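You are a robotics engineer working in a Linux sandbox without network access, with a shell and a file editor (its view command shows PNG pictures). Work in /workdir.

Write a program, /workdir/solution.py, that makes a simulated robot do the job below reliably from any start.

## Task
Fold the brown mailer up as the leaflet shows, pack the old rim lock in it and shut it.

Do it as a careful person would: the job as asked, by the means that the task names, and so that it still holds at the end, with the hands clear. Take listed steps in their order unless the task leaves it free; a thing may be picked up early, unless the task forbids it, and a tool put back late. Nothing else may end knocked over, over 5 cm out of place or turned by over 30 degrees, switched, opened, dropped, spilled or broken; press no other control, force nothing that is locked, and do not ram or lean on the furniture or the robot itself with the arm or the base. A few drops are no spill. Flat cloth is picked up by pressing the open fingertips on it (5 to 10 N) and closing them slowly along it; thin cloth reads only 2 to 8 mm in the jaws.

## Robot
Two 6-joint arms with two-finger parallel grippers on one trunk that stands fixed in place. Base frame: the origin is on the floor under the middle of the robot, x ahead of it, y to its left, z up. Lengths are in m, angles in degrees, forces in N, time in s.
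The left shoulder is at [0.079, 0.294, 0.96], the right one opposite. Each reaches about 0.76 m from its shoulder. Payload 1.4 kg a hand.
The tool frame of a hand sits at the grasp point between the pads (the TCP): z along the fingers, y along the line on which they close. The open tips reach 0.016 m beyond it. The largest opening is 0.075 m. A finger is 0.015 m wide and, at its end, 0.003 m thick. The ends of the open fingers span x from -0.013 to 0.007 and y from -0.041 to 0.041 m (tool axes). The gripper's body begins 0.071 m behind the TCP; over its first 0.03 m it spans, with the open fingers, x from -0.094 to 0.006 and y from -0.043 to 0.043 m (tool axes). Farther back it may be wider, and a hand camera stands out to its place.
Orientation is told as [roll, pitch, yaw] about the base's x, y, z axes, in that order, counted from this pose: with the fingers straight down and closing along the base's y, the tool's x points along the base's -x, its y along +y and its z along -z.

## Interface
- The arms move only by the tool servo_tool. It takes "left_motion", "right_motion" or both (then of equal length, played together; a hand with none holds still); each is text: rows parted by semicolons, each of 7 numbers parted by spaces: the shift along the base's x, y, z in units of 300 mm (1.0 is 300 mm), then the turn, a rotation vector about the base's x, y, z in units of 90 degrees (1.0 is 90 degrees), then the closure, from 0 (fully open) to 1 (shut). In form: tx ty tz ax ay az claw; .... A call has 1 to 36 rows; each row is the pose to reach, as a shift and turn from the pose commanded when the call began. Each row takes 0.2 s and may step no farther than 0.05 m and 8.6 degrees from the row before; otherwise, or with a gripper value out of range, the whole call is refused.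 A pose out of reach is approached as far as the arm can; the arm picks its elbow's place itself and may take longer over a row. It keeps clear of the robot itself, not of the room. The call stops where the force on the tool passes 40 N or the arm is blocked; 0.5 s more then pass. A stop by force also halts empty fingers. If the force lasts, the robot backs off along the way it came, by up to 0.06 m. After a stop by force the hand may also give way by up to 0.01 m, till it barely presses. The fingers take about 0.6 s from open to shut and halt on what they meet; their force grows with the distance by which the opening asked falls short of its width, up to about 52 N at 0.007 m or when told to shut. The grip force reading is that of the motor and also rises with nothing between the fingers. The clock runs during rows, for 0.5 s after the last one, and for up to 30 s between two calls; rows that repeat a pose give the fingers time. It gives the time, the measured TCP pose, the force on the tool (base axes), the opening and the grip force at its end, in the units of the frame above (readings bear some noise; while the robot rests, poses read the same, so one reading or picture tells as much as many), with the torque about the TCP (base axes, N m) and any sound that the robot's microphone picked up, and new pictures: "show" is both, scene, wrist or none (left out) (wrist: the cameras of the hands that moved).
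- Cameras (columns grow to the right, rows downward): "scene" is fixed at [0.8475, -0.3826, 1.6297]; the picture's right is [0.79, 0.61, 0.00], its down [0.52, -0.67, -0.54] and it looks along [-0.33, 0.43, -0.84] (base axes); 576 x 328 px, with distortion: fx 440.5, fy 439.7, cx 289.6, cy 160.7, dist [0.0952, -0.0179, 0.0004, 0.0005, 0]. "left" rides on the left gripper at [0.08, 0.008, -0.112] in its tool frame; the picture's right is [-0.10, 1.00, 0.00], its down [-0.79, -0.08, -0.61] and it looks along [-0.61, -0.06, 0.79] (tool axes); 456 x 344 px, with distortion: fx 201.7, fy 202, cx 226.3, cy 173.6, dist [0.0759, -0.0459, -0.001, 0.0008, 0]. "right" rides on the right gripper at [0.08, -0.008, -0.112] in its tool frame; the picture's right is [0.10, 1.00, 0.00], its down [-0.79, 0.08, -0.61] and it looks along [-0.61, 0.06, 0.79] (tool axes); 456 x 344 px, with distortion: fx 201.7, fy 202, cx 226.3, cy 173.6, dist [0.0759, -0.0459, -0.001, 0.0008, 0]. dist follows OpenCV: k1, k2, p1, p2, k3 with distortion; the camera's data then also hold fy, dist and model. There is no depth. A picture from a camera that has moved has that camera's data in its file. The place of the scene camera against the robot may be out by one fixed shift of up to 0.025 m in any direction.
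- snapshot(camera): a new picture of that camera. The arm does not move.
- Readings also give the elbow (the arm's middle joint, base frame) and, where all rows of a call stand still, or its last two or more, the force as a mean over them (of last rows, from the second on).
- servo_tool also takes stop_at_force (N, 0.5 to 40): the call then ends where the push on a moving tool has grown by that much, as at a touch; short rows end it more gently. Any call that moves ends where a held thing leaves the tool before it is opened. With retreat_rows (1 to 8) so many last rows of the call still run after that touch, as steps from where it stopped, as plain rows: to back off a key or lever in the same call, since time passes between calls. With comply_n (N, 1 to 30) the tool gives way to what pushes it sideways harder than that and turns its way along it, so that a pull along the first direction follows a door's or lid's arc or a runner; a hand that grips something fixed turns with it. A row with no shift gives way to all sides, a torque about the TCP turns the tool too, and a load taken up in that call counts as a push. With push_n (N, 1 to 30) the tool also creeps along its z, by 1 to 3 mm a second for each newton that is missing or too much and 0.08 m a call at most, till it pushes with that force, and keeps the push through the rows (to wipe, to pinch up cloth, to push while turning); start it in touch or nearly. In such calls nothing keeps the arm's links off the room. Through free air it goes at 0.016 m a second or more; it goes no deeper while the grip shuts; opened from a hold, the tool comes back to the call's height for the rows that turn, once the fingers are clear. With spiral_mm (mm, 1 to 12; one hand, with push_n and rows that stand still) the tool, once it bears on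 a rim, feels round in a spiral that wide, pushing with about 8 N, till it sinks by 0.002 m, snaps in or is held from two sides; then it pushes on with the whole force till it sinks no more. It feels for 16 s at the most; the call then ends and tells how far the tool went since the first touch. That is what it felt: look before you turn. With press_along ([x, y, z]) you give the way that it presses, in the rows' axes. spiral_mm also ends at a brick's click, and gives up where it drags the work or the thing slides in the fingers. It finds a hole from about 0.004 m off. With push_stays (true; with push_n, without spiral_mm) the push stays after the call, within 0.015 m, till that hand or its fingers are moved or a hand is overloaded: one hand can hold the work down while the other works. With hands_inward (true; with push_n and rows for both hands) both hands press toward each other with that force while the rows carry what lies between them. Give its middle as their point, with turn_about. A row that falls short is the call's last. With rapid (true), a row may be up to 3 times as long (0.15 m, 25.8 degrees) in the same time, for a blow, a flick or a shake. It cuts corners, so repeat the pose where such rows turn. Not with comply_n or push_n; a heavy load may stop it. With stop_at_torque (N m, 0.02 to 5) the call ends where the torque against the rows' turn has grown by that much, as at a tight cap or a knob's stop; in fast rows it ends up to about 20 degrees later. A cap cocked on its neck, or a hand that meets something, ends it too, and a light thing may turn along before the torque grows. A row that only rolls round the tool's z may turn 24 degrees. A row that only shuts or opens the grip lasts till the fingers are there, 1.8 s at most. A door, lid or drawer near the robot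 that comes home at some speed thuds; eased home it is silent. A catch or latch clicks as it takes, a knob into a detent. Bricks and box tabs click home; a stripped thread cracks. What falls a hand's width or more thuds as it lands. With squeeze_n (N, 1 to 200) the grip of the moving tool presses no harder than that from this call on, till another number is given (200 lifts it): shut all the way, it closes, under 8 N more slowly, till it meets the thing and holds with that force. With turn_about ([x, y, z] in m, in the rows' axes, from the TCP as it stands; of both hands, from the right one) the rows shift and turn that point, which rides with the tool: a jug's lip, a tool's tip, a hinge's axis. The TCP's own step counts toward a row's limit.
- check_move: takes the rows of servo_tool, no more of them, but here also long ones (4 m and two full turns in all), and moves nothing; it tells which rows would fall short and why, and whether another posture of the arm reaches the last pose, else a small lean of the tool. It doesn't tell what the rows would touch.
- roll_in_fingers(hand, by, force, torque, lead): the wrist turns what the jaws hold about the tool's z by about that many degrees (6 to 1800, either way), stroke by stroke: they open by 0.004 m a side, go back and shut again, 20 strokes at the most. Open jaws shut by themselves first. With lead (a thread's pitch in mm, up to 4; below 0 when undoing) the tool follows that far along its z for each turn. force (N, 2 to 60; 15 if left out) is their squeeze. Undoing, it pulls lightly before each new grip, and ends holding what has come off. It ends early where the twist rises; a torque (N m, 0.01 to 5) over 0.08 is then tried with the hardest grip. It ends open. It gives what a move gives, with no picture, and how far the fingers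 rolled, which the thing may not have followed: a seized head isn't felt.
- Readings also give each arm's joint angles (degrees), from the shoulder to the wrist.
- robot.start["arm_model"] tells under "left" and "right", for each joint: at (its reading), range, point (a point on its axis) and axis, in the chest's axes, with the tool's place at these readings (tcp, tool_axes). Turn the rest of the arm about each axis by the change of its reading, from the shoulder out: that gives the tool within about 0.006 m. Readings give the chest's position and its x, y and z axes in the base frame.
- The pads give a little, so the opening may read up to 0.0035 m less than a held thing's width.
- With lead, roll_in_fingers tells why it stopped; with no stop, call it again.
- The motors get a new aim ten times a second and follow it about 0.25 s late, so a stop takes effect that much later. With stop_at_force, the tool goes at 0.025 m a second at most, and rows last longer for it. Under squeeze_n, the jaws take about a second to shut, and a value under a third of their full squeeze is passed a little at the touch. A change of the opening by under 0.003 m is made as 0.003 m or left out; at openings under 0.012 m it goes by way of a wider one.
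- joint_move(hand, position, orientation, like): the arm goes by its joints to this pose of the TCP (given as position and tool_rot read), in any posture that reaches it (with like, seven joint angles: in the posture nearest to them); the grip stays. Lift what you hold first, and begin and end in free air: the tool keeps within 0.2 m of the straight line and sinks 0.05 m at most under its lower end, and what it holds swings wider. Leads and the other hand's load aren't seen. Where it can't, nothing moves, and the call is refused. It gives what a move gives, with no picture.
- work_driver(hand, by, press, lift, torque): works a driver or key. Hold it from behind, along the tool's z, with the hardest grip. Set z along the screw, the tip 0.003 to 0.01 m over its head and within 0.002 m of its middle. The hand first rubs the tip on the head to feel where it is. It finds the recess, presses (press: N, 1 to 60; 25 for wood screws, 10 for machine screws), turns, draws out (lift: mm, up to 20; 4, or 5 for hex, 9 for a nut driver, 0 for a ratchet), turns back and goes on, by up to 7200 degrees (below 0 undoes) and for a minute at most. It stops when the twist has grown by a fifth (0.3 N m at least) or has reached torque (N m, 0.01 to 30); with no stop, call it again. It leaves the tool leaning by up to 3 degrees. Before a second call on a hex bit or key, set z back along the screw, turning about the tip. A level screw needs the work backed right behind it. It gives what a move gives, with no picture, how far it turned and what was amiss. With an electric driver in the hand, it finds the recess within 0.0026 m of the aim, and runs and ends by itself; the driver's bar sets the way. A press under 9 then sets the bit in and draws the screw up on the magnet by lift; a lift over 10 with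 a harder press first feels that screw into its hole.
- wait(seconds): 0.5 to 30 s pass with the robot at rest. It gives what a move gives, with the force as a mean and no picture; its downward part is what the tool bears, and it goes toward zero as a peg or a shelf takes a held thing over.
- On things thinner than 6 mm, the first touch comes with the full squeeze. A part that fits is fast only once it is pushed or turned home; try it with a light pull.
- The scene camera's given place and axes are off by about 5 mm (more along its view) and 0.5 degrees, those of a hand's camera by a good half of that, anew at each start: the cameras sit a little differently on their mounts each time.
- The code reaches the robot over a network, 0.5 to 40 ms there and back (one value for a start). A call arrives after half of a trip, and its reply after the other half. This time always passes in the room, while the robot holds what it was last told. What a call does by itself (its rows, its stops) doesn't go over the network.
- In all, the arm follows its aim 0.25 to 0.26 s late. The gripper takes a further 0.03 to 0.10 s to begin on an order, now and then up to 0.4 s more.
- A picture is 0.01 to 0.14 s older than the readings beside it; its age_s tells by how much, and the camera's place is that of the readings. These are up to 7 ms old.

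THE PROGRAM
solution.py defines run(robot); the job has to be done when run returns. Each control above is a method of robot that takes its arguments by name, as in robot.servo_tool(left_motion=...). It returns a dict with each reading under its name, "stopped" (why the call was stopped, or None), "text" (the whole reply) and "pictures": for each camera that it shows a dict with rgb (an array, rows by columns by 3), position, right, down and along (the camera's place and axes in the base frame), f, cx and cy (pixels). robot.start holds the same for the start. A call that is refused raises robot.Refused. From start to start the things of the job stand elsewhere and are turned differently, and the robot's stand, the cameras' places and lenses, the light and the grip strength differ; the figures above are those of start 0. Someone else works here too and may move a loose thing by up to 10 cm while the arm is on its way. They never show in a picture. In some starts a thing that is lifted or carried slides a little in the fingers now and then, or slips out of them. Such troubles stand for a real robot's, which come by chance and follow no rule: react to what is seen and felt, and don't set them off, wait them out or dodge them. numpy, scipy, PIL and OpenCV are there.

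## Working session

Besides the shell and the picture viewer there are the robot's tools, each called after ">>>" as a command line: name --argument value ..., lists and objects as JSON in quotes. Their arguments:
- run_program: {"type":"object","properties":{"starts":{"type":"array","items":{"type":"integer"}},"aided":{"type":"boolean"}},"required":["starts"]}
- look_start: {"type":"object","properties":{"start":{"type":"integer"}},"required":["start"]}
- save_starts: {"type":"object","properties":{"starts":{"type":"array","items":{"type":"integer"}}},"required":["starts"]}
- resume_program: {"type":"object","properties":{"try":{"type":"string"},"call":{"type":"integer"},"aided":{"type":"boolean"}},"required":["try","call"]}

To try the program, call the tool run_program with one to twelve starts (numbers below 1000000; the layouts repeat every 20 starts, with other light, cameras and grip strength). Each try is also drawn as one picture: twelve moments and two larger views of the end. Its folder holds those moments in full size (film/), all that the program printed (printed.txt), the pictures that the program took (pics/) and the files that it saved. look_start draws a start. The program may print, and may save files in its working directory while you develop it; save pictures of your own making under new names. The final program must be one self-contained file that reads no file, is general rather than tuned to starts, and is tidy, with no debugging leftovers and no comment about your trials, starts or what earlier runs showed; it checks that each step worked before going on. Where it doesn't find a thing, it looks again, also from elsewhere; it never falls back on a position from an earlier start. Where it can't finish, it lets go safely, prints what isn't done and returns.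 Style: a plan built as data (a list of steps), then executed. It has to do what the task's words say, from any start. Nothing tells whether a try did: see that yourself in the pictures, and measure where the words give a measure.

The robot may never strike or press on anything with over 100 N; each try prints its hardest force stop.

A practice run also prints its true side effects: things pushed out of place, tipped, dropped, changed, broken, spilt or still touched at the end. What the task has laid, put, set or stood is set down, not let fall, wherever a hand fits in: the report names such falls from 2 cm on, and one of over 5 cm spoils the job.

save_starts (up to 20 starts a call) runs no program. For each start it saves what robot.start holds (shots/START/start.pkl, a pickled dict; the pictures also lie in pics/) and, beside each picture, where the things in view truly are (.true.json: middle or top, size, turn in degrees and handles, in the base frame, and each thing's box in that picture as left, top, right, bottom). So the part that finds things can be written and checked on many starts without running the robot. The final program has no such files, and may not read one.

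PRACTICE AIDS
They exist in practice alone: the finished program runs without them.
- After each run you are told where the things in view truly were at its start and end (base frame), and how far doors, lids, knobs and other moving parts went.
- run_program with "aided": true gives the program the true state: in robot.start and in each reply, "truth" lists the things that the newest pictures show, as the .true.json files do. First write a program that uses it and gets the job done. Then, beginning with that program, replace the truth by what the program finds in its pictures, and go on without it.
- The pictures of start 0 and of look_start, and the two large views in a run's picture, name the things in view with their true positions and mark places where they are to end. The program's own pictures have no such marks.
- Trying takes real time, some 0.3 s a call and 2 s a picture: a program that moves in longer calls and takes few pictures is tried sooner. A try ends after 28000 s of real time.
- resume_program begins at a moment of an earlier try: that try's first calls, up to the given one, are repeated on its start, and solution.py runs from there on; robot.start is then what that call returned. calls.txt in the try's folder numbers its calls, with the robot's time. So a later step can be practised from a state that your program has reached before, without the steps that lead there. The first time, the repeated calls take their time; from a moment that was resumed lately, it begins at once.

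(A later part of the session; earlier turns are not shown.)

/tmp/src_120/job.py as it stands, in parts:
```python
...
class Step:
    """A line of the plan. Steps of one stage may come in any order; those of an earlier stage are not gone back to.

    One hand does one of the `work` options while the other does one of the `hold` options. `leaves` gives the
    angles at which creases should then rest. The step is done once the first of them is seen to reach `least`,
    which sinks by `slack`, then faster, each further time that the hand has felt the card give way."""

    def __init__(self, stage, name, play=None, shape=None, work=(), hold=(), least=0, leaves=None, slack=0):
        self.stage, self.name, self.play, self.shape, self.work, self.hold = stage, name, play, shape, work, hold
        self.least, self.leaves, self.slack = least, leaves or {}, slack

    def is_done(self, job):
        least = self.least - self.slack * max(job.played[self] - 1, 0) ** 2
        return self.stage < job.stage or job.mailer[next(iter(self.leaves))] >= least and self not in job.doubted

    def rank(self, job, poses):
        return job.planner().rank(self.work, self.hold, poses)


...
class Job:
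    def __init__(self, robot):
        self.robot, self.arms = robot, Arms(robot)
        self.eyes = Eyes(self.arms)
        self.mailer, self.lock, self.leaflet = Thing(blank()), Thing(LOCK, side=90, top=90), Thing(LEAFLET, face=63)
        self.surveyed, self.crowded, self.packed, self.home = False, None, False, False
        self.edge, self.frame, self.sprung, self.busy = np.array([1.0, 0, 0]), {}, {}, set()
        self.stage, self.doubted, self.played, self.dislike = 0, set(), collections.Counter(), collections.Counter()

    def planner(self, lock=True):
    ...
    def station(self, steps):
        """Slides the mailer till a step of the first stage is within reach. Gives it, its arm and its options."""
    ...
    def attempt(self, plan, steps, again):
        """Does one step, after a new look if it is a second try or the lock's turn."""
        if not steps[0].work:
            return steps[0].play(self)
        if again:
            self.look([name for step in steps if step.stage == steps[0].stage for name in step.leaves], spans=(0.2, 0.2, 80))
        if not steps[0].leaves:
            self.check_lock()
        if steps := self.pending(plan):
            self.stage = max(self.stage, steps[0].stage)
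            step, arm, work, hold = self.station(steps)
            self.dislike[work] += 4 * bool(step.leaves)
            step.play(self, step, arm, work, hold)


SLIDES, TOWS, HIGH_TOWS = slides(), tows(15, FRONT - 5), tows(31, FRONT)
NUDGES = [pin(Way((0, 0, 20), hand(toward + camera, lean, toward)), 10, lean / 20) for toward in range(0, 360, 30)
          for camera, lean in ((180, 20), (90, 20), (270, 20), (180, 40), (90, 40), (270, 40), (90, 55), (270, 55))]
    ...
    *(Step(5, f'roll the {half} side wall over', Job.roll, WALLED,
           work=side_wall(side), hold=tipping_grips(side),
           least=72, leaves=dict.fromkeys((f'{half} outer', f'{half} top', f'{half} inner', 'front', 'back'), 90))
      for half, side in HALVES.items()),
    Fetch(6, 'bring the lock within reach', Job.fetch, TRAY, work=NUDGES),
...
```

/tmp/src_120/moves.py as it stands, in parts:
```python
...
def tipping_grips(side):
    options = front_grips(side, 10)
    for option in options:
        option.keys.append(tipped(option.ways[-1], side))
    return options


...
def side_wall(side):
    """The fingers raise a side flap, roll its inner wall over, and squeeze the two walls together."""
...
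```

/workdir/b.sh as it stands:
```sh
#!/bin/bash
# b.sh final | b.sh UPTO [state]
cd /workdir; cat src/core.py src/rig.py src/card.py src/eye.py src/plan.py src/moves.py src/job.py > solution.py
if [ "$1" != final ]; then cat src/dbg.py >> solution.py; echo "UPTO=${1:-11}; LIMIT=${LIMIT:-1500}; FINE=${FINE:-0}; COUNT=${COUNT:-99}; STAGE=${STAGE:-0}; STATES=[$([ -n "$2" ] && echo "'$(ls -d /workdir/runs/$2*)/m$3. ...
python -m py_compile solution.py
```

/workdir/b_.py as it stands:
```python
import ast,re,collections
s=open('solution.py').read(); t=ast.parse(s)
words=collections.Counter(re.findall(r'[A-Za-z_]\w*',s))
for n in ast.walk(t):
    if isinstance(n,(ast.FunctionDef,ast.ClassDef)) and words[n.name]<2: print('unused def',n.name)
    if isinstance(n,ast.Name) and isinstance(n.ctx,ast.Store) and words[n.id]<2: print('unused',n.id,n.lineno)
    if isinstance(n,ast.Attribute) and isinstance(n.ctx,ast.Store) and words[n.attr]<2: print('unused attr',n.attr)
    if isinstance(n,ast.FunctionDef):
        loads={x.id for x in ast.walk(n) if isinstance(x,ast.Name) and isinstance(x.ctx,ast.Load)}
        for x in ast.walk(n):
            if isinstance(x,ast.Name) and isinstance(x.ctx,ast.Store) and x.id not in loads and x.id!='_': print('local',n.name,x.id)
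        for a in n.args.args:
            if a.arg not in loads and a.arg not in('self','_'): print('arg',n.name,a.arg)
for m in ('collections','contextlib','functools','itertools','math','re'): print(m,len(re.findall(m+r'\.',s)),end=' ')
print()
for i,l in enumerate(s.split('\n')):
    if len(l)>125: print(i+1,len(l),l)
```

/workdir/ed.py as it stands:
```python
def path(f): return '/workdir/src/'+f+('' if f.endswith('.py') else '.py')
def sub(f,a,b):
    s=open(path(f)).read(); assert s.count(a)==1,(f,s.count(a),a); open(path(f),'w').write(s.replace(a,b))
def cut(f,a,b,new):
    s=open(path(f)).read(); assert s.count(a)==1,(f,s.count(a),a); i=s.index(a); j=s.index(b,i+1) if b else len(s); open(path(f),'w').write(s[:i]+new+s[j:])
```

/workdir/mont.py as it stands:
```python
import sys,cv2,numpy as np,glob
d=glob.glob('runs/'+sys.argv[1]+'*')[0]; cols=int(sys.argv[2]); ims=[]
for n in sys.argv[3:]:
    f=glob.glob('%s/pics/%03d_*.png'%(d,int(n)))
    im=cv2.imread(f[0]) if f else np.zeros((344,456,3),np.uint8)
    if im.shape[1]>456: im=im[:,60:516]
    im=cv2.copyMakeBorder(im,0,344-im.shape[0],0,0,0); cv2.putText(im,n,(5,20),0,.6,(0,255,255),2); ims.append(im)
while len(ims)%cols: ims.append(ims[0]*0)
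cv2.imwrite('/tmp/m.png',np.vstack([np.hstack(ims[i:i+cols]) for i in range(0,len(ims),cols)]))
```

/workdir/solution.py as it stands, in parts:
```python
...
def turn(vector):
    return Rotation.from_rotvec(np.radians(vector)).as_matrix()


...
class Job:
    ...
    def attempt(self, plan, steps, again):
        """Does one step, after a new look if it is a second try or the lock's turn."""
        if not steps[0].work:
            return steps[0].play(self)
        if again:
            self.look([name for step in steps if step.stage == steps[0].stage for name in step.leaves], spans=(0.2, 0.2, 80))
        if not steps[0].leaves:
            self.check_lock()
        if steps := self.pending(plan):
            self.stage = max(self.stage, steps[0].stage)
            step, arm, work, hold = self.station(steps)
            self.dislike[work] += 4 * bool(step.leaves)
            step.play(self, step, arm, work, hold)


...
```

```bash
cd /workdir && ls runs/120_start513/pics | grep png | awk -F_ '$1>=150 && $1<=345' | tr '\n' ' ' | sed 's/\.png//g'; sed -n 150,300p src/plan.py
```

```text
151_left 152_right 153_scene 157_left 158_right 159_scene 170_left 171_right 172_scene 174_left 175_right 176_scene 180_left 181_right 182_scene 198_left 199_right 200_scene 202_left 203_right 204_scene 208_left 209_right 210_scene 226_left 227_right 228_scene 229_left 230_right 231_scene 233_left 234_right 235_scene 239_left 240_right 241_scene 254_left 255_right 256_scene 259_left 260_right 261_scene 265_left 266_right 267_scene 284_left 285_right 286_scene 288_left 289_right 290_scene 294_left 295_right 296_scene 334_left 335_right 336_scene 338_left 339_right 340_scene 344_left 345_right                         break
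                    at = step
                    route.insert(0, grid[at])
                if at == start:
                    return self.along(grasps[k], smoothed([pose, *(route[1:] or route)]))
                goal = grid[at]

        return poses, cost.min(0).ravel(), first_leg

    def along(self, grasp, route):
        """The options of a grasp that take the mailer farthest along a route, the hands' route, and where it gets to."""
        route[:, 2] = route[:, 2] if grasp.turns else route[0, 2]
        route = np.array([np.interp(np.arange(0, len(route) - 0.9, 0.5), range(len(route)), line) for line in route.T]).T
        led = route[0] + (route - route[0]) / grasp.follows
        tips = [options[0].ways[-1].point for options in grasp.hands.values()]
        slip = 1000 * np.linalg.norm(placed(tips, led) - placed(tips, route), axis=-1).max(-1)
        holds = [[(option, margins) for option, margins in zip(options, self.holds(arm, options, led))]
                 for arm, options in grasp.hands.items()]
        ranked = []
        for options, margins in (zip(*choice) for choice in itertools.product(*holds)):
            least = np.where(slip < 36, np.min(margins, 0), -99)
            if len(options) > 1 and least[0] > -5:
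                ends = (stack(option.ways[::3], led) for option in options)
                least = np.minimum(least, arms_apart(*ends).min(-1))
            least = np.minimum.accumulate(np.minimum(least, AMPLE))
            ranked.append((5 * (least > 0).sum() + least.mean() - sum(option.cost for option in options), options, least))
        _, options, least = max(ranked, key=lambda entry: entry[0])
        last = max((least > -3).sum() - 1, 1)
        return dict(zip(grasp.hands, options)), led[last:0:-2][::-1], route[last]

    def margins(self, arm, options, poses):
        near = np.hypot(poses[:, 0] - 0.06, poses[:, 1] - 0.3 * SIDE[arm]) < 0.8
        margins = np.full((len(options), len(poses)), -99.0)
        if near.any():
            margins[:, near] = [np.minimum(self.room(arm, option.keys + option.below, poses[near]),
                                           self.off_edge(option.below, poses[near])) for option in options]
        return margins

    def off_edge(self, ways, poses):
        """Room in mm between the table's edge and fingers that reach below the table top."""
        if not ways:
            return np.inf
        at = placed(balls(HULL[:2], *stack(ways)).reshape(-1, 3), poses)
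        out, up = np.maximum(-self.inside(at), 0), 1000 * np.maximum(at[..., 2] - TABLE, 0)
        return (np.hypot(out, up) - np.tile((15, 20), len(ways))).min(-1)

    def holds(self, arm, options, poses):
        """Like `margins`, but fingers that press down must also be over the table."""
        ends = [option.ways[-1] for option in options]
        over = self.inside(placed([way.point for way in ends], poses)).T
        return np.minimum(self.margins(arm, options, poses), over - [[20 if way.push[2] else -99] for way in ends])

    def rank(self, work, hold, poses):
        """For each pose the best (score, margin, working arm, its option, the other arm's option if it holds)."""
        best = np.full((len(poses), 5), -999.0)
        clear = np.array([[apart(stack(a.keys), stack(b.ways[-1:])).min() + 5 for b in hold] or [AMPLE] for a in work])
        cost = np.add.outer([a.cost + self.dislike[a] for a in work], [b.cost for b in hold] or [0])
        for side, arm in enumerate(SIDE):
            one = self.margins(arm, work, poses)
            two = self.holds(OTHER[arm], hold, poses) if hold else [AMPLE]
            for i, j in itertools.product(range(len(work)), range(len(two))):
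                least = np.minimum(np.minimum(one[i], two[j]), min(clear[i, j], AMPLE))
                some = np.flatnonzero((least - cost[i, j] > best[:, 0]) & (least > -5))
                least = least[some]
                if hold and len(some):
                    ends = stack(work[i].keys[::2], poses[some]), stack(hold[j].ways[-1:], poses[some])
                    least = np.minimum(least, arms_apart(*ends[::SIDE[arm]]).min(-1) + 5)
                    ends = strained(arm, work[i].hardest, poses[some]), strained(OTHER[arm], hold[j].hardest, poses[some])
                    least = np.minimum(least, arms_apart(*ends[::SIDE[arm]]).min(-1) + 20)
                best[some] = bettered(best[some], least - cost[i, j], least, side, i, j)
        return best

    def rank_transfer(self, takes, source, puts, poses, card):
        """Like `rank`, for one hand that takes a thing at `source` and puts it down, held alike, in the mailer."""
        best = np.full((len(poses), 5), -999.0)
        for (side, arm), (j, take) in itertools.product(enumerate(SIDE), enumerate(takes)):
            reach = min(self.room(arm, take.ways, source)[0], AMPLE)
            if reach > -5:
                clear = np.minimum(spare(arm, [way.on(source) for way in take.ways[::2]], poses, card), reach)
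                for i in (j, j ^ 1):
                    least = np.minimum(self.room(arm, puts[i].ways, poses), clear)
                    best = bettered(best, least - take.cost, least, side, i, j)
        return best

    def rank_drag(self, options, source, goal, poses, card):
        """Like `rank`, for one hand that drags a thing from `source` to `goal`, clear of the mailer."""
        best, ends = np.full((len(poses), 5), -999.0), np.array([source, source + LEG * unit(goal - source)])
        reach = np.array([self.margins(arm, options, ends).min(-1) for arm in SIDE])
        for side, i in np.argwhere(reach >= min(reach.max() - 3, AMPLE)):
            ways = [options[i].ways[2].on(pose) for pose in np.linspace(source, goal, 3)]
            least = spare(list(SIDE)[side], ways, poses, card) + min(reach[side, i] + 10, 0) * 99
            best = bettered(best, least - options[i].cost, least, side, i, 0)
        return best

    def aside(self, grasps, source, poses, card):
        """The arm, the grasp and the pose with which a thing is put well away from where it lies and from the mailer."""
        spots, best = poses * (1, 1, 0) + (0, 0, TABLE), (0, None, None, None)
        gaps = [block.distance(spots) for block in self.blocks] + [self.inside(spots) / 1000, poses[:, 0] - 0.2]
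        gaps += [cKDTree(card).query(spots)[0], np.linalg.norm((poses - source)[:, :2], axis=1)]
        for arm in SIDE if len(poses) else ():
            reach = np.minimum(self.margins(arm, grasps, poses) - 20, self.margins(arm, grasps, source[None]))
            score = np.where(reach > 0, np.minimum(1000 * np.min(gaps, 0), 200) - 90 + np.minimum(reach, AMPLE), 0)
            k, index = np.unravel_index(score.argmax(), score.shape)
            best = max(best, (score.max(), arm, grasps[k], poses[index]), key=lambda entry: entry[0])
        return best[1:]

    def clearance(self, arm, q, other, card):
        """Room in mm round an arm with joint angles q, given the other hand's pose and points on the mailer."""
        tcp, axes = forward(arm, q)[:2]
        at, radii = np.concatenate([limbs(arm, tcp, axes), balls(JAWS, tcp, axes)], -2), np.append(RADII, JAWS[:, 3])
        gaps = [block.distance(at) for block in self.blocks]
        gaps += [np.where(self.inside(at) > -60, at[..., 2] - TABLE, 1), card.query(at, distance_upper_bound=0.2)[0] - 0.005]
        return np.minimum.reduce([1000 * (np.min(gaps, 0) - radii).min(-1), 3 * margin(arm, self.errors[arm], tcp, axes) + 6,
                                  arms_apart(*((tcp, axes), other)[::SIDE[arm]]) - 25])

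    def route(self, arm, a, b, other, card):
        """Joint angles along a free way from a to b, and the least room on it."""
        card, random, t = cKDTree(card), np.random.default_rng(0), np.linspace(0, 1, 25)[:, None]
        shapes = np.stack([3 * t * (1 - t) ** 2, 3 * t * t * (1 - t)])
        allowance = np.maximum(35 - self.clearance(arm, np.array([a, b]), other, card), 0) * np.hstack([1 - t, t]) ** 6
        bends, best = np.zeros((1, 2, 1, 6)), (-np.inf,)
        for scatter in (30, 30, 20, 12, 6, 0):
            paths = a + (b - a) * t + (bends * shapes).sum(1)
            least = np.minimum(self.clearance(arm, paths, other, card) + allowance.sum(1), 30).min(-1)
            score = least - np.abs(np.diff(paths, axis=1)).sum((1, 2)) / 40
            k = score.argmax()
            best = max(best, (score[k], least[k], paths[k], bends[k]), key=lambda entry: entry[0])
            if best[1] >= 30 and not best[3].any():
                break
            bends = best[3] + random.normal(0, scatter, (120, 2, 1, 6))
        touch = arms_apart(*(forward(arm, best[2][6:])[:2], other)[::SIDE[arm]]).min()
        return best[2], min(best[1], 3 * touch + 12)

    def perches(self, arm, target, others, card, scene):
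        """Joint angles with which the hand's camera sees a point, and how well each keeps out of the way."""
        axes, far = np.repeat(GAZES, 3, 0), np.tile([[0.31], [0.38], [0.45]], (len(GAZES), 1))
        tcp = target - far * (axes @ SIGHT) - axes @ LENS
        some = (margin(arm, self.errors[arm], tcp, axes) > 12) & ((axes @ SIGHT)[:, 2] < -0.55)
        tcp, axes, tall, card = tcp[some], axes[some], card[card[:, 2] > target[2] + 0.04], cKDTree(card)
        q, lens = inverse(arm, tcp, axes)[0], (tcp + axes @ LENS)[:, None]
        least = np.min([self.clearance(arm, q, other, card) for other in zip(*others)], 0)
        sight = off_line(limbs(OTHER[arm], others[0][0], others[1][0]), lens, target).min(-1, initial=0.15)
        shade = off_line(limbs(arm, tcp, axes), scene, target).min(-1, initial=0.17)
        screen = off_line(tall, lens, target).min(-1, initial=0.05) * (target[2] == TABLE)
        score = 3 * np.minimum(least - 35, 0) + 200 * (sight + shade + 4 * screen) - np.maximum(q[:, 0] - 45, 0) / 2
        return q[least > 5], score[least > 5]
```

```bash
cd /workdir && python mont.py 120_start513 3 157 158 159 180 181 182 239 240 241 294 295 296
```

```text
(no output)
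```

View /tmp/m.png

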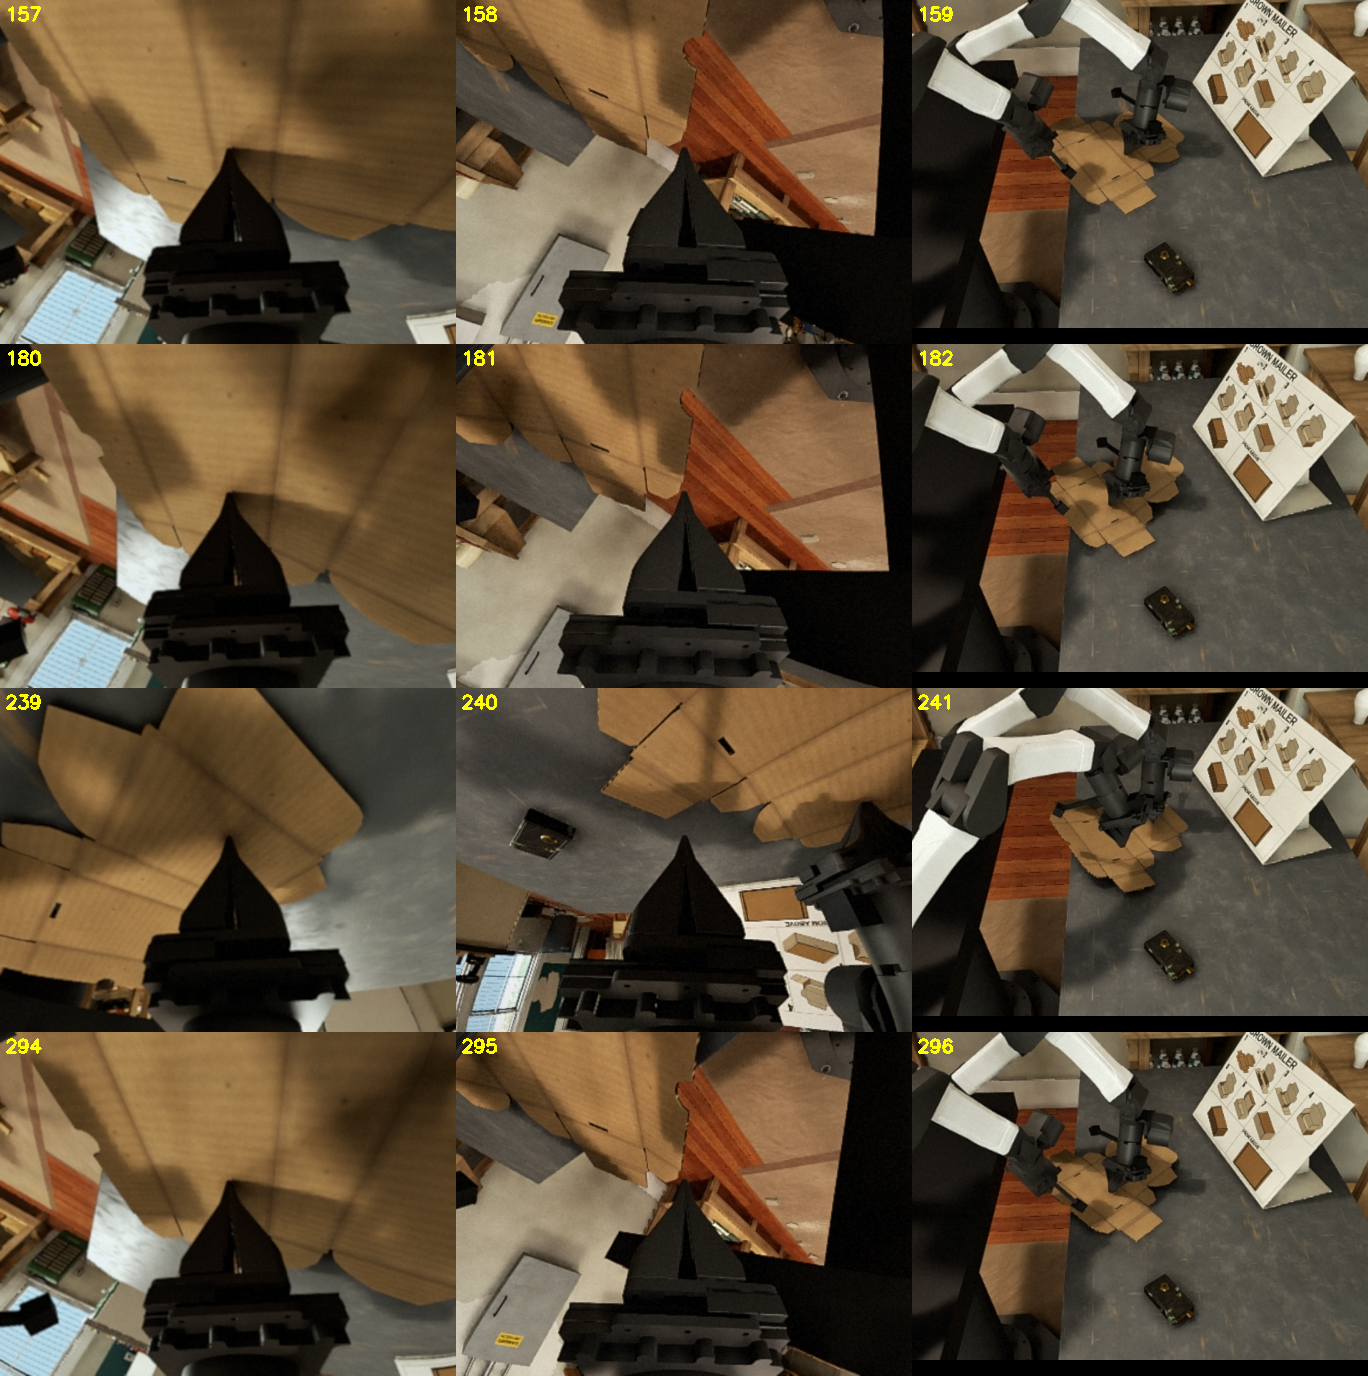

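```bash
cd /workdir && tail -1 runs/121*/trace.txt; cat > a_.py <<'EOF'
from ed import *
sub('job','''    """A line of the plan. Steps of one stage may come in any order; those of an earlier stage are not gone back to.

    One hand does one of the `work` options while the other does one of the `hold` options. `leaves` gives the
    angles at which creases should then rest. The step is done once the first of them is seen to reach `least`,
    which sinks by `slack`, then faster, each further time that the hand has felt the card give way."""

    def __init__(self, stage, name, play=None, shape=None, work=(), hold=(), least=0, leaves=None, slack=0):
        self.stage, self.name, self.play, self.shape, self.work, self.hold = stage, name, play, shape, work, hold
        self.least, self.leaves, self.slack = least, leaves or {}, slack

    def is_done(self, job):
        least = self.least - self.slack * max(job.played[self] - 1, 0) ** 2
        return self.stage < job.stage or job.mailer[next(iter(self.leaves))] >= least and self not in job.doubted
''','''    """A line of the plan. Steps of one stage may come in any order.

    One hand does one of the `work` options while the other does one of the `hold` options. `leaves` gives the
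    angles at which creases should then rest. The step is done once the hand has felt the card give way and the
    first crease is seen to reach `least`, which sinks by `slack`, then faster, each further time. If that crease
    stays flat, the earlier steps that the step `needs` are done over."""

    def __init__(self, stage, name, play=None, shape=None, work=(), hold=(), least=0, leaves=None, slack=0, needs=()):
        self.stage, self.name, self.play, self.shape, self.work, self.hold = stage, name, play, shape, work, hold
        self.least, self.leaves, self.slack, self.needs = least, leaves or {}, slack, needs

    def angle(self, job):
        return job.mailer[next(iter(self.leaves))]

    def is_done(self, job):
        if self.stage < job.stage:
            return self not in job.owed
        least = self.least - self.slack * max(job.played[self] - 1, 0) ** 2
        return (job.played[self] > 0 or job.tried[self] > 2) and self not in job.doubted and self.angle(job) >= least
''')
sub('job','''        self.stage, self.doubted, self.played, self.dislike = 0, set(), collections.Counter(), collections.Counter()
''','''        self.stage, self.doubted, self.owed = 0, set(), set()
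        self.tried, self.played, self.dislike = collections.Counter(), collections.Counter(), collections.Counter()
''')
sub('job','''            step, arm, work, hold = self.station(steps)
            self.dislike[work]''','''            step, arm, work, hold = self.station(steps)
            self.tried[step] += 1
            self.owed.discard(step)
            if step.needs and self.tried[step] % 4 == 3 and step.angle(self) < 25:
                self.owed = {earlier for earlier in plan if earlier.name in step.needs}
                return
            self.dislike[work]''')
sub('job','''           work=side_wall(side), hold=tipping_grips(side),
''','''           work=side_wall(side), hold=tipping_grips(side),
           needs=(f'fold the {half} back ear in', f'fold the {half} front ear in'),
''')
EOF
python a_.py; grep -n "job.stage\|self.stage\b" src/job.py; ls runs/121*/m*.pkl; grep MARK runs/121*/trace.txt | tail -3; sed -n 575,640p runs/120_start512/calls.txt | awk '{printf "%s:%s%s ", $1,$2,($4=="servo_tool"?"":substr($4,1,2))}'
```

```text
END t720 real938 ['roll the left side wall over', 'roll the right side wall over'] fr65 li-20 tu1 lo0 lt-0 li-0 lw-0 rbe84 ro0 rt0 ri-0 rw-1
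24:        self.stage, self.name, self.play, self.shape, self.work, self.hold = stage, name, play, shape, work, hold
31:        if self.stage < job.stage:
129:        self.stage, self.doubted, self.owed = 0, set(), set()
646:            self.stage = max(self.stage, steps[0].stage)
runs/121_start512/m0.pkl
runs/121_start512/m120.pkl
runs/121_start512/m147.pkl
runs/121_start512/m191.pkl
runs/121_start512/m226.pkl
runs/121_start512/m23.pkl
runs/121_start512/m278.pkl
runs/121_start512/m324.pkl
runs/121_start512/m369.pkl
runs/121_start512/m413.pkl
runs/121_start512/m439.pkl
MARK 369 t614 stage 4
MARK 413 t679 stage 4
MARK 439 t720 stage 5
575:859.0 576:859.8 577:863.2 578:864.5 579:867.6 580:867.7sn 581:867.7sn 582:867.7sn 583:870.5 584:872.5 585:874.0 586:878.5 587:879.8 588:880.5 589:881.2 590:881.9 591:882.8 592:884.6 593:885.3 594:886.6 595:888.3 596:892.2 597:895.2 598:895.2sn 599:895.2sn 600:895.3sn 601:903.0 602:903.0sn 603:903.0sn 604:903.1sn 605:905.7 606:906.4 607:909.4 608:910.7 609:913.6 610:913.6sn 611:913.6sn 612:913.6sn 613:916.3 614:918.2 615:919.7 616:924.2 617:925.2 618:925.9 619:926.6 620:927.3 621:928.2 622:930.0 623:930.7 624:931.6 625:933.3 626:937.2 627:940.1 628:940.1sn 629:940.1sn 630:940.2sn 631:944.1sn 632:944.1sn 633:944.1sn 634:952.9 635:955.9 636:955.9sn 637:955.9sn 638:955.9sn 639:958.5 640:959.2 
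```

```bash
cd /workdir && STAGE=5 FINE=0 COUNT=6 LIMIT=1400 ./b.sh 5 121_start512 439
```

```text
(no output)
```

>>> resume_program --try "120_start512" --call 574 --aided true

```text
start 512: the program ran to its end; ended at 1150 s after 205 calls; force stops 0; side effects: none; picture: runs/122_start512/film.png
truly, at the start (base frame, m): brown mailer middle [0.264, 0.129, 0.741], turned -11.0 degrees; old rim lock middle [0.513, -0.032, 0.75], turned -102.0 degrees; brown mailer inside top [0.264, 0.133, 0.743], turned -11.0 degrees; brown mailer back wall middle [0.277, 0.202, 0.741], turned to -0.0 degrees (shut 90.0, open 0.0); brown mailer lid middle [0.29, 0.272, 0.741], turned to -0.0 degrees (shut 90.0, open 0.0); brown mailer right lid wing middle [0.383, 0.256, 0.741], turned to 0.0 degrees (shut 90.0, open 0.0); brown mailer right back ear middle [0.381, 0.181, 0.741], turned to 0.0 degrees (shut 90.0, open 0.0); brown mailer tuck flap middle [0.303, 0.339, 0.741], turned to -0.0 degrees (shut 90.0, open 0.0); brown mailer right outer wall middle [0.374, 0.109, 0.741], turned to -0.0 degrees (shut 90.0, open 0.0); brown mailer right wall top middle [0.401, 0.104, 0.741], turned to 0.0 degrees (shut 90.0, open 0.0); brown mailer left lid wing middle [0.198, 0.291, 0.741], turned to 0.0 degrees (shut 90.0, open 0.0); mailer leaflet middle [0.506, 0.391, 0.873], turned -33.0 degrees; brown mailer left back ear middle [0.173, 0.22, 0.741], turned to 0.0 degrees (shut 90.0, open 0.0); brown mailer right inner wall middle [0.427, 0.099, 0.741], turned to 0.0 degrees (shut 90.0, open 0.0); brown mailer front wall middle [0.25, 0.057, 0.741], turned to 0.0 degrees (shut 90.0, open 0.0); brown mailer right front ear middle [0.355, 0.039, 0.741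], turned to -0.0 degrees (shut 90.0, open 0.0)
truly, at the end (base frame, m): brown mailer middle [0.371, 0.008, 0.741], turned -114.0 degrees; old rim lock middle [0.515, -0.034, 0.75], turned -105.0 degrees; brown mailer inside top [0.374, 0.006, 0.743], turned -114.0 degrees; brown mailer right lid wing middle [0.394, -0.106, 0.835], turned to -1.2 degrees (shut 90.0, open 0.0); brown mailer tuck flap middle [0.454, -0.03, 0.898], turned to -1.3 degrees (shut 90.0, open 0.0); brown mailer left wall top middle [0.406, 0.086, 0.79], turned to 86.3 degrees (shut 90.0, open 0.0); brown mailer right front ear middle [0.309, -0.058, 0.764], turned to 88.2 degrees (shut 90.0, open 0.0); brown mailer right back ear middle [0.363, -0.08, 0.765], turned to 94.9 degrees (shut 90.0, open 0.0); brown mailer right inner wall middle [0.302, -0.144, 0.744], turned to 1.1 degrees (shut 90.0, open 0.0); brown mailer right wall top middle [0.313, -0.119, 0.742], turned to 1.1 degrees (shut 90.0, open 0.0); brown mailer left lid wing middle [0.472, 0.065, 0.835], turned to -1.4 degrees (shut 90.0, open 0.0); brown mailer front wall middle [0.325, 0.029, 0.765], turned to 89.0 degrees (shut 90.0, open 0.0); brown mailer lid middle [0.432, -0.02, 0.834], turned to -18.9 degrees (shut 90.0, open 0.0); brown mailer left inner wall middle [0.404, 0.082, 0.767], turned to 92.8 degrees (shut 90.0, open 0.0); brown mailer left outer wall middle [0.407, 0.089, 0.766], turned to 89.4 degrees (shut 90.0, open 0.0); brown mailer right outer wall middle [0.324, -0.094, 0.742], turned to 0.8 degrees (shut 90.0, open 0.0)
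truly, parts that move: brown mailer back wall turns from 90 (shut) to 0 (open) degrees: -0 at the start, -0 to 160.1 on the way, 88.6 at the end; brown mailer lid turns from 90 (shut) to 0 (open) degrees: -0 at the start, -38 to 5.3 on the way, -18.9 at the end; brown mailer right lid wing turns from 90 (shut) to 0 (open) degrees: 0 at the start, -1.3 to 0.6 on the way, -1.2 at the end; brown mailer right back ear turns from 90 (shut) to 0 (open) degrees: 0 at the start, -76.6 to 165.5 on the way, 94.9 at the end; brown mailer tuck flap turns from 90 (shut) to 0 (open) degrees: -0 at the start, -1.4 to 2.1 on the way, -1.3 at the end; brown mailer right outer wall turns from 90 (shut) to 0 (open) degrees: -0 at the start, -2.1 to 11.1 on the way, 0.8 at the end; brown mailer right wall top turns from 90 (shut) to 0 (open) degrees: 0 at the start, -0.2 to 2.3 on the way, 1.1 at the end; brown mailer left lid wing turns from 90 (shut) to 0 (open) degrees: 0 at the start, -1.5 to 11.9 on the way, -1.4 at the end
roll the left side wall over: the side wall is not between the fingers
roll the left side wall over: the side wall is not between the fingers
```

```bash
cd /workdir; cat runs/122*/out.txt | cut -c1-170
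```

```text
MARK 444 t858 stage 5
 > roll the left side wall over: left m11 opt 4/5
    445 lock at (515 -34 750) -105.0
TROUBLE 462 the side wall is not between the fingers
MARK 471 t901 stage 5
   look 474 err(2 0 -1) cov0.99 lbe 87/-2 lo 18/1 lt 0/41
 > roll the left side wall over: left m12 opt 4/13
   look 486 err(2 0 -1) cov0.99 lo 23/1 lt 0/41
TROUBLE 492 the side wall is not between the fingers
MARK 501 t944 stage 5
   look 504 err(1 1 0) cov0.99 lbe 87/-2 lo 17/1 lt 0/43
   lock 507 True cov0.76 (2 4 0)
   look 512 err(2 1 0) cov0.99 lo 17/1
   look 524 err(1 0 0) cov0.99 lbe 87/-2
 carried left(25 -54 15) 1 to(390 2 -116) miss(-7 4 1)
 > roll the left side wall over: left m9 opt 3/5
MARK 524 t974 stage 4
 > fold the left front ear in: left m25 opt 5/19
   look 529 err(1 0 0) cov0.98 lo 17/0
   look 537 err(1 1 -1) cov0.98 lo 18/0 lt 0/43
   look 551 err(2 2 0) cov0.98 lbe 87/-2 lo 16/0 lt 0/43
MARK 551 t1020 stage 4
 > fold the left back ear in: left m24 opt 5/4
   look 556 err(2 1 0) cov0.98 lo 14/0
   look 564 err(2 0 0) cov0.99 lbe 87/-2 lo 10/0 lt 0/42
MARK 592 t1080 stage 5
 > roll the left side wall over: left m10 opt 3/5
   look 607 err(3 0 -1) cov0.98 lt 0/42
    630 heard: click
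MARK 644 t1150 stage 5
END t1150 real425 ['roll the right side wall over', 'pack the lock'] li-19 tu-1 lw-1 ro1 rt1 ri1 rw-1
```

```bash
cd /workdir && python - <<'EOF'
from ed import *
sub('job','step.angle(self) < 25','step.angle(self) < 35')
sub('job','''        """Does one step, after a new look if it is a second try or the lock's turn."""''','''        """Does one step, after a new look if it is a second try or the lock's turn, or else owes what it needs."""''')
EOF
./b.sh final && python b_.py && wc solution.py && awk 'length>125' solution.py | wc -l && grep -n "open(\|pickle\|truth\|os\.\|imwrite" solution.py; cp solution.py /tmp/solution_123.py && rm -rf /tmp/src_123 && cp -r src /tmp/src_123
```

```text
unused def __getitem__
unused def __setitem__
arg pack step
arg fetch step
arg press step
collections 4 contextlib 6 functools 1 itertools 15 math 11 re 16 
  2186  14332 114553 solution.py
0
```

>>> run_program --starts '[520,521,522,523,524,525,526,527,529,532]'

```text
start 520: the program ran to its end; ended at 1095 s after 737 calls; force stops 0; side effects: none; picture: runs/123_start520/film.png
truly, at the start (base frame, m): brown mailer middle [0.443, 0.029, 0.741], turned -53.0 degrees; old rim lock middle [0.684, -0.074, 0.75], turned -79.0 degrees; brown mailer inside top [0.447, 0.031, 0.743], turned -53.0 degrees; brown mailer front wall middle [0.385, -0.015, 0.741], turned to 0.0 degrees (shut 90.0, open 0.0); brown mailer right front ear middle [0.449, -0.1, 0.741], turned to -0.0 degrees (shut 90.0, open 0.0); brown mailer left inner wall middle [0.344, 0.162, 0.741], turned to 0.0 degrees (shut 90.0, open 0.0); brown mailer left front ear middle [0.322, 0.07, 0.741], turned to -0.0 degrees (shut 90.0, open 0.0); brown mailer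 left wall top middle [0.36, 0.14, 0.741], turned to -0.0 degrees (shut 90.0, open 0.0); brown mailer left outer wall middle [0.376, 0.119, 0.741], turned to -0.0 degrees (shut 90.0, open 0.0); brown mailer left back ear middle [0.438, 0.157, 0.741], turned to 0.0 degrees (shut 90.0, open 0.0); brown mailer right outer wall middle [0.511, -0.062, 0.741], turned to -0.0 degrees (shut 90.0, open 0.0); brown mailer right wall top middle [0.527, -0.083, 0.741], turned to 0.0 degrees (shut 90.0, open 0.0); brown mailer right inner wall middle [0.543, -0.105, 0.741], turned to 0.0 degrees (shut 90.0, open 0.0); brown mailer back wall middle [0.502, 0.073, 0.741], turned to -0.0 degrees (shut 90.0, open 0.0); brown mailer left lid wing middle [0.504, 0.192, 0.741], turned to 0.0 degrees (shut 90.0, open 0.0); brown mailer right back ear middle [0.565, -0.013, 0.741], turned to 0.0 degrees (shut 90.0, open 0.0)
truly, at the end (base frame, m): brown mailer inside top [0.36, 0.107, 0.743], turned 69.0 degrees; brown mailer right wall top middle [0.393, 0.186, 0.789], turned to 89.5 degrees (shut 90.0, open 0.0); brown mailer right lid wing middle [0.39, 0.179, 0.77], turned to 88.7 degrees (shut 90.0, open 0.0); brown mailer right inner wall middle [0.392, 0.182, 0.766], turned to 89.7 degrees (shut 90.0, open 0.0); brown mailer right outer wall middle [0.394, 0.189, 0.766], turned to 89.4 degrees (shut 90.0, open 0.0); brown mailer lid middle [0.363, 0.106, 0.787], turned to 91.5 degrees (shut 90.0, open 0.0); brown mailer back wall middle [0.317, 0.123, 0.766], turned to 91.3 degrees (shut 90.0, open 0.0); brown mailer left wall top middle [0.333, 0.026, 0.789], turned to 93.9 degrees (shut 90.0, open 0.0); brown mailer tuck flap middle [0.407, 0.09, 0.764], turned to 87.9 degrees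 (shut 90.0, open 0.0); brown mailer front wall middle [0.41, 0.088, 0.765], turned to 89.2 degrees (shut 90.0, open 0.0); brown mailer left outer wall middle [0.332, 0.023, 0.766], turned to 89.4 degrees (shut 90.0, open 0.0); brown mailer left lid wing middle [0.336, 0.035, 0.77], turned to 94.0 degrees (shut 90.0, open 0.0); brown mailer left inner wall middle [0.335, 0.03, 0.766], turned to 85.2 degrees (shut 90.0, open 0.0); mailer leaflet middle [0.769, 0.282, 0.873], turned -31.0 degrees
truly, parts that move: brown mailer front wall turns from 90 (shut) to 0 (open) degrees: 0 at the start, -0.3 to 115.1 on the way, 89.2 at the end; brown mailer right front ear turns from 90 (shut) to 0 (open) degrees: -0 at the start, -0 to 156.5 on the way, 89.4 at the end; brown mailer left inner wall turns from 90 (shut) to 0 (open) degrees: 0 at the start, 0 to 111.6 on the way, 85.2 at the end; brown mailer left front ear turns from 90 (shut) to 0 (open) degrees: -0 at the start, -0 to 158.4 on the way, 89.4 at the end; brown mailer left wall top turns from 90 (shut) to 0 (open) degrees: -0 at the start, -0 to 98.4 on the way, 93.9 at the end; brown mailer left outer wall turns from 90 (shut) to 0 (open) degrees: -0 at the start, -0 to 90.5 on the way, 89.4 at the end; brown mailer left back ear turns from 90 (shut) to 0 (open) degrees: 0 at the start, -78.1 to 155.6 on the way, 89.4 at the end; brown mailer right outer wall turns from 90 (shut) to 0 (open) degrees: -0 at the start, -0 to 90.5 on the way, 89.4 at the end
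The lock is packed and the mailer is shut.

start 521: the program ran to its end; ended at 1053 s after 705 calls; force stops 0; side effects: none; picture: runs/123_start521/film.png
truly, at the start (base frame, m): brown mailer middle [0.336, 0.317, 0.741], turned -9.0 degrees; old rim lock middle [0.599, 0.351, 0.75], turned -3.0 degrees; brown mailer inside top [0.336, 0.321, 0.743], turned -9.0 degrees; brown mailer lid middle [0.358, 0.461, 0.741], turned to -0.0 degrees (shut 90.0, open 0.0); brown mailer back wall middle [0.347, 0.39, 0.741], turned to -0.0 degrees (shut 90.0, open 0.0); brown mailer left lid wing middle [0.265, 0.476, 0.741], turned to 0.0 degrees (shut 90.0, open 0.0); brown mailer left back ear middle [0.242, 0.405, 0.741], turned to 0.0 degrees (shut 90.0, open 0.0); brown mailer tuck flap middle [0.368, 0.529, 0.741], turned to -0.0 degrees (shut 90.0, open 0.0); brown mailer left outer wall middle [0.225, 0.334, 0.741], turned to -0.0 degrees (shut 90.0, open 0.0); brown mailer right lid wing middle [0.451, 0.448, 0.741], turned to 0.0 degrees (shut 90.0, open 0.0); brown mailer left wall top middle [0.198, 0.338, 0.741], turned to -0.0 degrees (shut 90.0, open 0.0); mailer leaflet middle [0.368, 0.658, 0.873], turned -4.0 degrees; brown mailer right back ear middle [0.451, 0.373, 0.741], turned to 0.0 degrees (shut 90.0, open 0.0); brown mailer left inner wall middle [0.171, 0.342, 0.741], turned to 0.0 degrees (shut 90.0, open 0.0); brown mailer front wall middle [0.325, 0.245, 0.741], turned to 0.0 degrees (shut 90.0, open 0.0); brown mailer right outer wall middle [0.447, 0.301, 0.741], turned to -0.0 degrees (shut 90.0, open 0.0)
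truly, at the end (base frame, m): brown mailer middle [0.366, 0.265, 0.741], turned 171.0 degrees; brown mailer inside top [0.365, 0.261, 0.743], turned 171.0 degrees; brown mailer right wall top middle [0.282, 0.279, 0.789], turned to 90.8 degrees (shut 90.0, open 0.0); brown mailer right lid wing middle [0.29, 0.277, 0.77], turned to 88.6 degrees (shut 90.0, open 0.0); brown mailer lid middle [0.366, 0.265, 0.787], turned to 91.4 degrees (shut 90.0, open 0.0); brown mailer right inner wall middle [0.286, 0.278, 0.766], turned to 88.3 degrees (shut 90.0, open 0.0); brown mailer right outer wall middle [0.279, 0.28, 0.766], turned to 89.4 degrees (shut 90.0, open 0.0); brown mailer back wall middle [0.358, 0.217, 0.766], turned to 91.4 degrees (shut 90.0, open 0.0); brown mailer front wall middle [0.374, 0.314, 0.765], turned to 89.1 degrees (shut 90.0, open 0.0); brown mailer tuck flap middle [0.374, 0.311, 0.764], turned to 88.0 degrees (shut 90.0, open 0.0); brown mailer left wall top middle [0.45, 0.251, 0.789], turned to 93.7 degrees (shut 90.0, open 0.0); brown mailer left lid wing middle [0.442, 0.252, 0.77], turned to 88.6 degrees (shut 90.0, open 0.0); brown mailer left inner wall middle [0.446, 0.252, 0.766], turned to 85.4 degrees (shut 90.0, open 0.0); brown mailer left outer wall middle [0.453, 0.251, 0.766], turned to 89.4 degrees (shut 90.0, open 0.0); mailer leaflet middle [0.368, 0.658, 0.873], turned -4.0 degrees
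truly, parts that move: brown mailer lid turns from 90 (shut) to 0 (open) degrees: -0 at the start, -48.6 to 91.4 on the way, 91.4 at the end; brown mailer back wall turns from 90 (shut) to 0 (open) degrees: -0 at the start, -0 to 160.6 on the way, 91.4 at the end; brown mailer left lid wing turns from 90 (shut) to 0 (open) degrees: 0 at the start, -1.2 to 149 on the way, 88.6 at the end; brown mailer left back ear turns from 90 (shut) to 0 (open) degrees: 0 at the start, -78.4 to 149.8 on the way, 89.4 at the end; brown mailer tuck flap turns from 90 (shut) to 0 (open) degrees: -0 at the start, -4.4 to 117.4 on the way, 88 at the end; brown mailer left outer wall turns from 90 (shut) to 0 (open) degrees: -0 at the start, -0 to 90 on the way, 89.4 at the end; brown mailer right lid wing turns from 90 (shut) to 0 (open) degrees: 0 at the start, 0 to 142.8 on the way, 88.6 at the end; brown mailer left wall top turns from 90 (shut) to 0 (open) degrees: -0 at the start, -1.1 to 98.6 on the way, 93.7 at the end
raise the back wall: the lock may be in the way
pack the lock: the lock has moved
The lock is packed and the mailer is shut.

start 522: the program ran to its end; ended at 1034 s after 689 calls; force stops 0; side effects: none; picture: runs/123_start522/film.png
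truly, at the start (base frame, m): brown mailer middle [0.259, 0.288, 0.741], turned -19.0 degrees; old rim lock middle [0.532, 0.282, 0.75], turned 160.0 degrees; brown mailer inside top [0.261, 0.291, 0.743], turned -19.0 degrees; brown mailer right front ear middle [0.335, 0.184, 0.741], turned to -0.0 degrees (shut 90.0, open 0.0); brown mailer front wall middle [0.235, 0.219, 0.741], turned to 0.0 degrees (shut 90.0, open 0.0); brown mailer back wall middle [0.284, 0.357, 0.741], turned to -0.0 degrees (shut 90.0, open 0.0); brown mailer left outer wall middle [0.153, 0.325, 0.741], turned to -0.0 degrees (shut 90.0, open 0.0); brown mailer left back ear middle [0.183, 0.391, 0.741], turned to 0.0 degrees (shut 90.0, open 0.0); brown mailer right outer wall middle [0.365, 0.25, 0.741], turned to -0.0 degrees (shut 90.0, open 0.0); brown mailer left front ear middle [0.135, 0.255, 0.741], turned to -0.0 degrees (shut 90.0, open 0.0); brown mailer left wall top middle [0.127, 0.334, 0.741], turned to -0.0 degrees (shut 90.0, open 0.0); brown mailer right back ear middle [0.383, 0.32, 0.741], turned to 0.0 degrees (shut 90.0, open 0.0); brown mailer lid middle [0.308, 0.425, 0.741], turned to -0.0 degrees (shut 90.0, open 0.0); brown mailer right wall top middle [0.391, 0.241, 0.741], turned to 0.0 degrees (shut 90.0, open 0.0); brown mailer right inner wall middle [0.416, 0.232, 0.741], turned to 0.0 degrees (shut 90.0, open 0.0); brown mailer left inner wall middle [0.102, 0.343, 0.741], turned to 0.0 degrees (shut 90.0, open 0.0)
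truly, at the end (base frame, m): brown mailer inside top [0.358, 0.248, 0.743], turned 163.0 degrees; brown mailer right wall top middle [0.277, 0.277, 0.79], turned to 82.6 degrees (shut 90.0, open 0.0); brown mailer lid middle [0.359, 0.252, 0.787], turned to 91.5 degrees (shut 90.0, open 0.0); brown mailer right lid wing middle [0.285, 0.274, 0.77], turned to 88.7 degrees (shut 90.0, open 0.0); brown mailer right inner wall middle [0.281, 0.276, 0.767], turned to 96.4 degrees (shut 90.0, open 0.0); brown mailer right outer wall middle [0.274, 0.278, 0.766], turned to 89.4 degrees (shut 90.0, open 0.0); brown mailer front wall middle [0.373, 0.3, 0.765], turned to 89.2 degrees (shut 90.0, open 0.0); brown mailer tuck flap middle [0.372, 0.297, 0.764], turned to 87.9 degrees (shut 90.0, open 0.0); brown mailer back wall middle [0.345, 0.205, 0.766], turned to 91.3 degrees (shut 90.0, open 0.0); brown mailer left wall top middle [0.44, 0.227, 0.789], turned to 89.2 degrees (shut 90.0, open 0.0); brown mailer left lid wing middle [0.433, 0.229, 0.77], turned to 88.6 degrees (shut 90.0, open 0.0); brown mailer left inner wall middle [0.437, 0.228, 0.766], turned to 89.9 degrees (shut 90.0, open 0.0); brown mailer left outer wall middle [0.444, 0.226, 0.766], turned to 89.4 degrees (shut 90.0, open 0.0); mailer leaflet middle [0.258, 0.642, 0.873], turned -6.0 degrees
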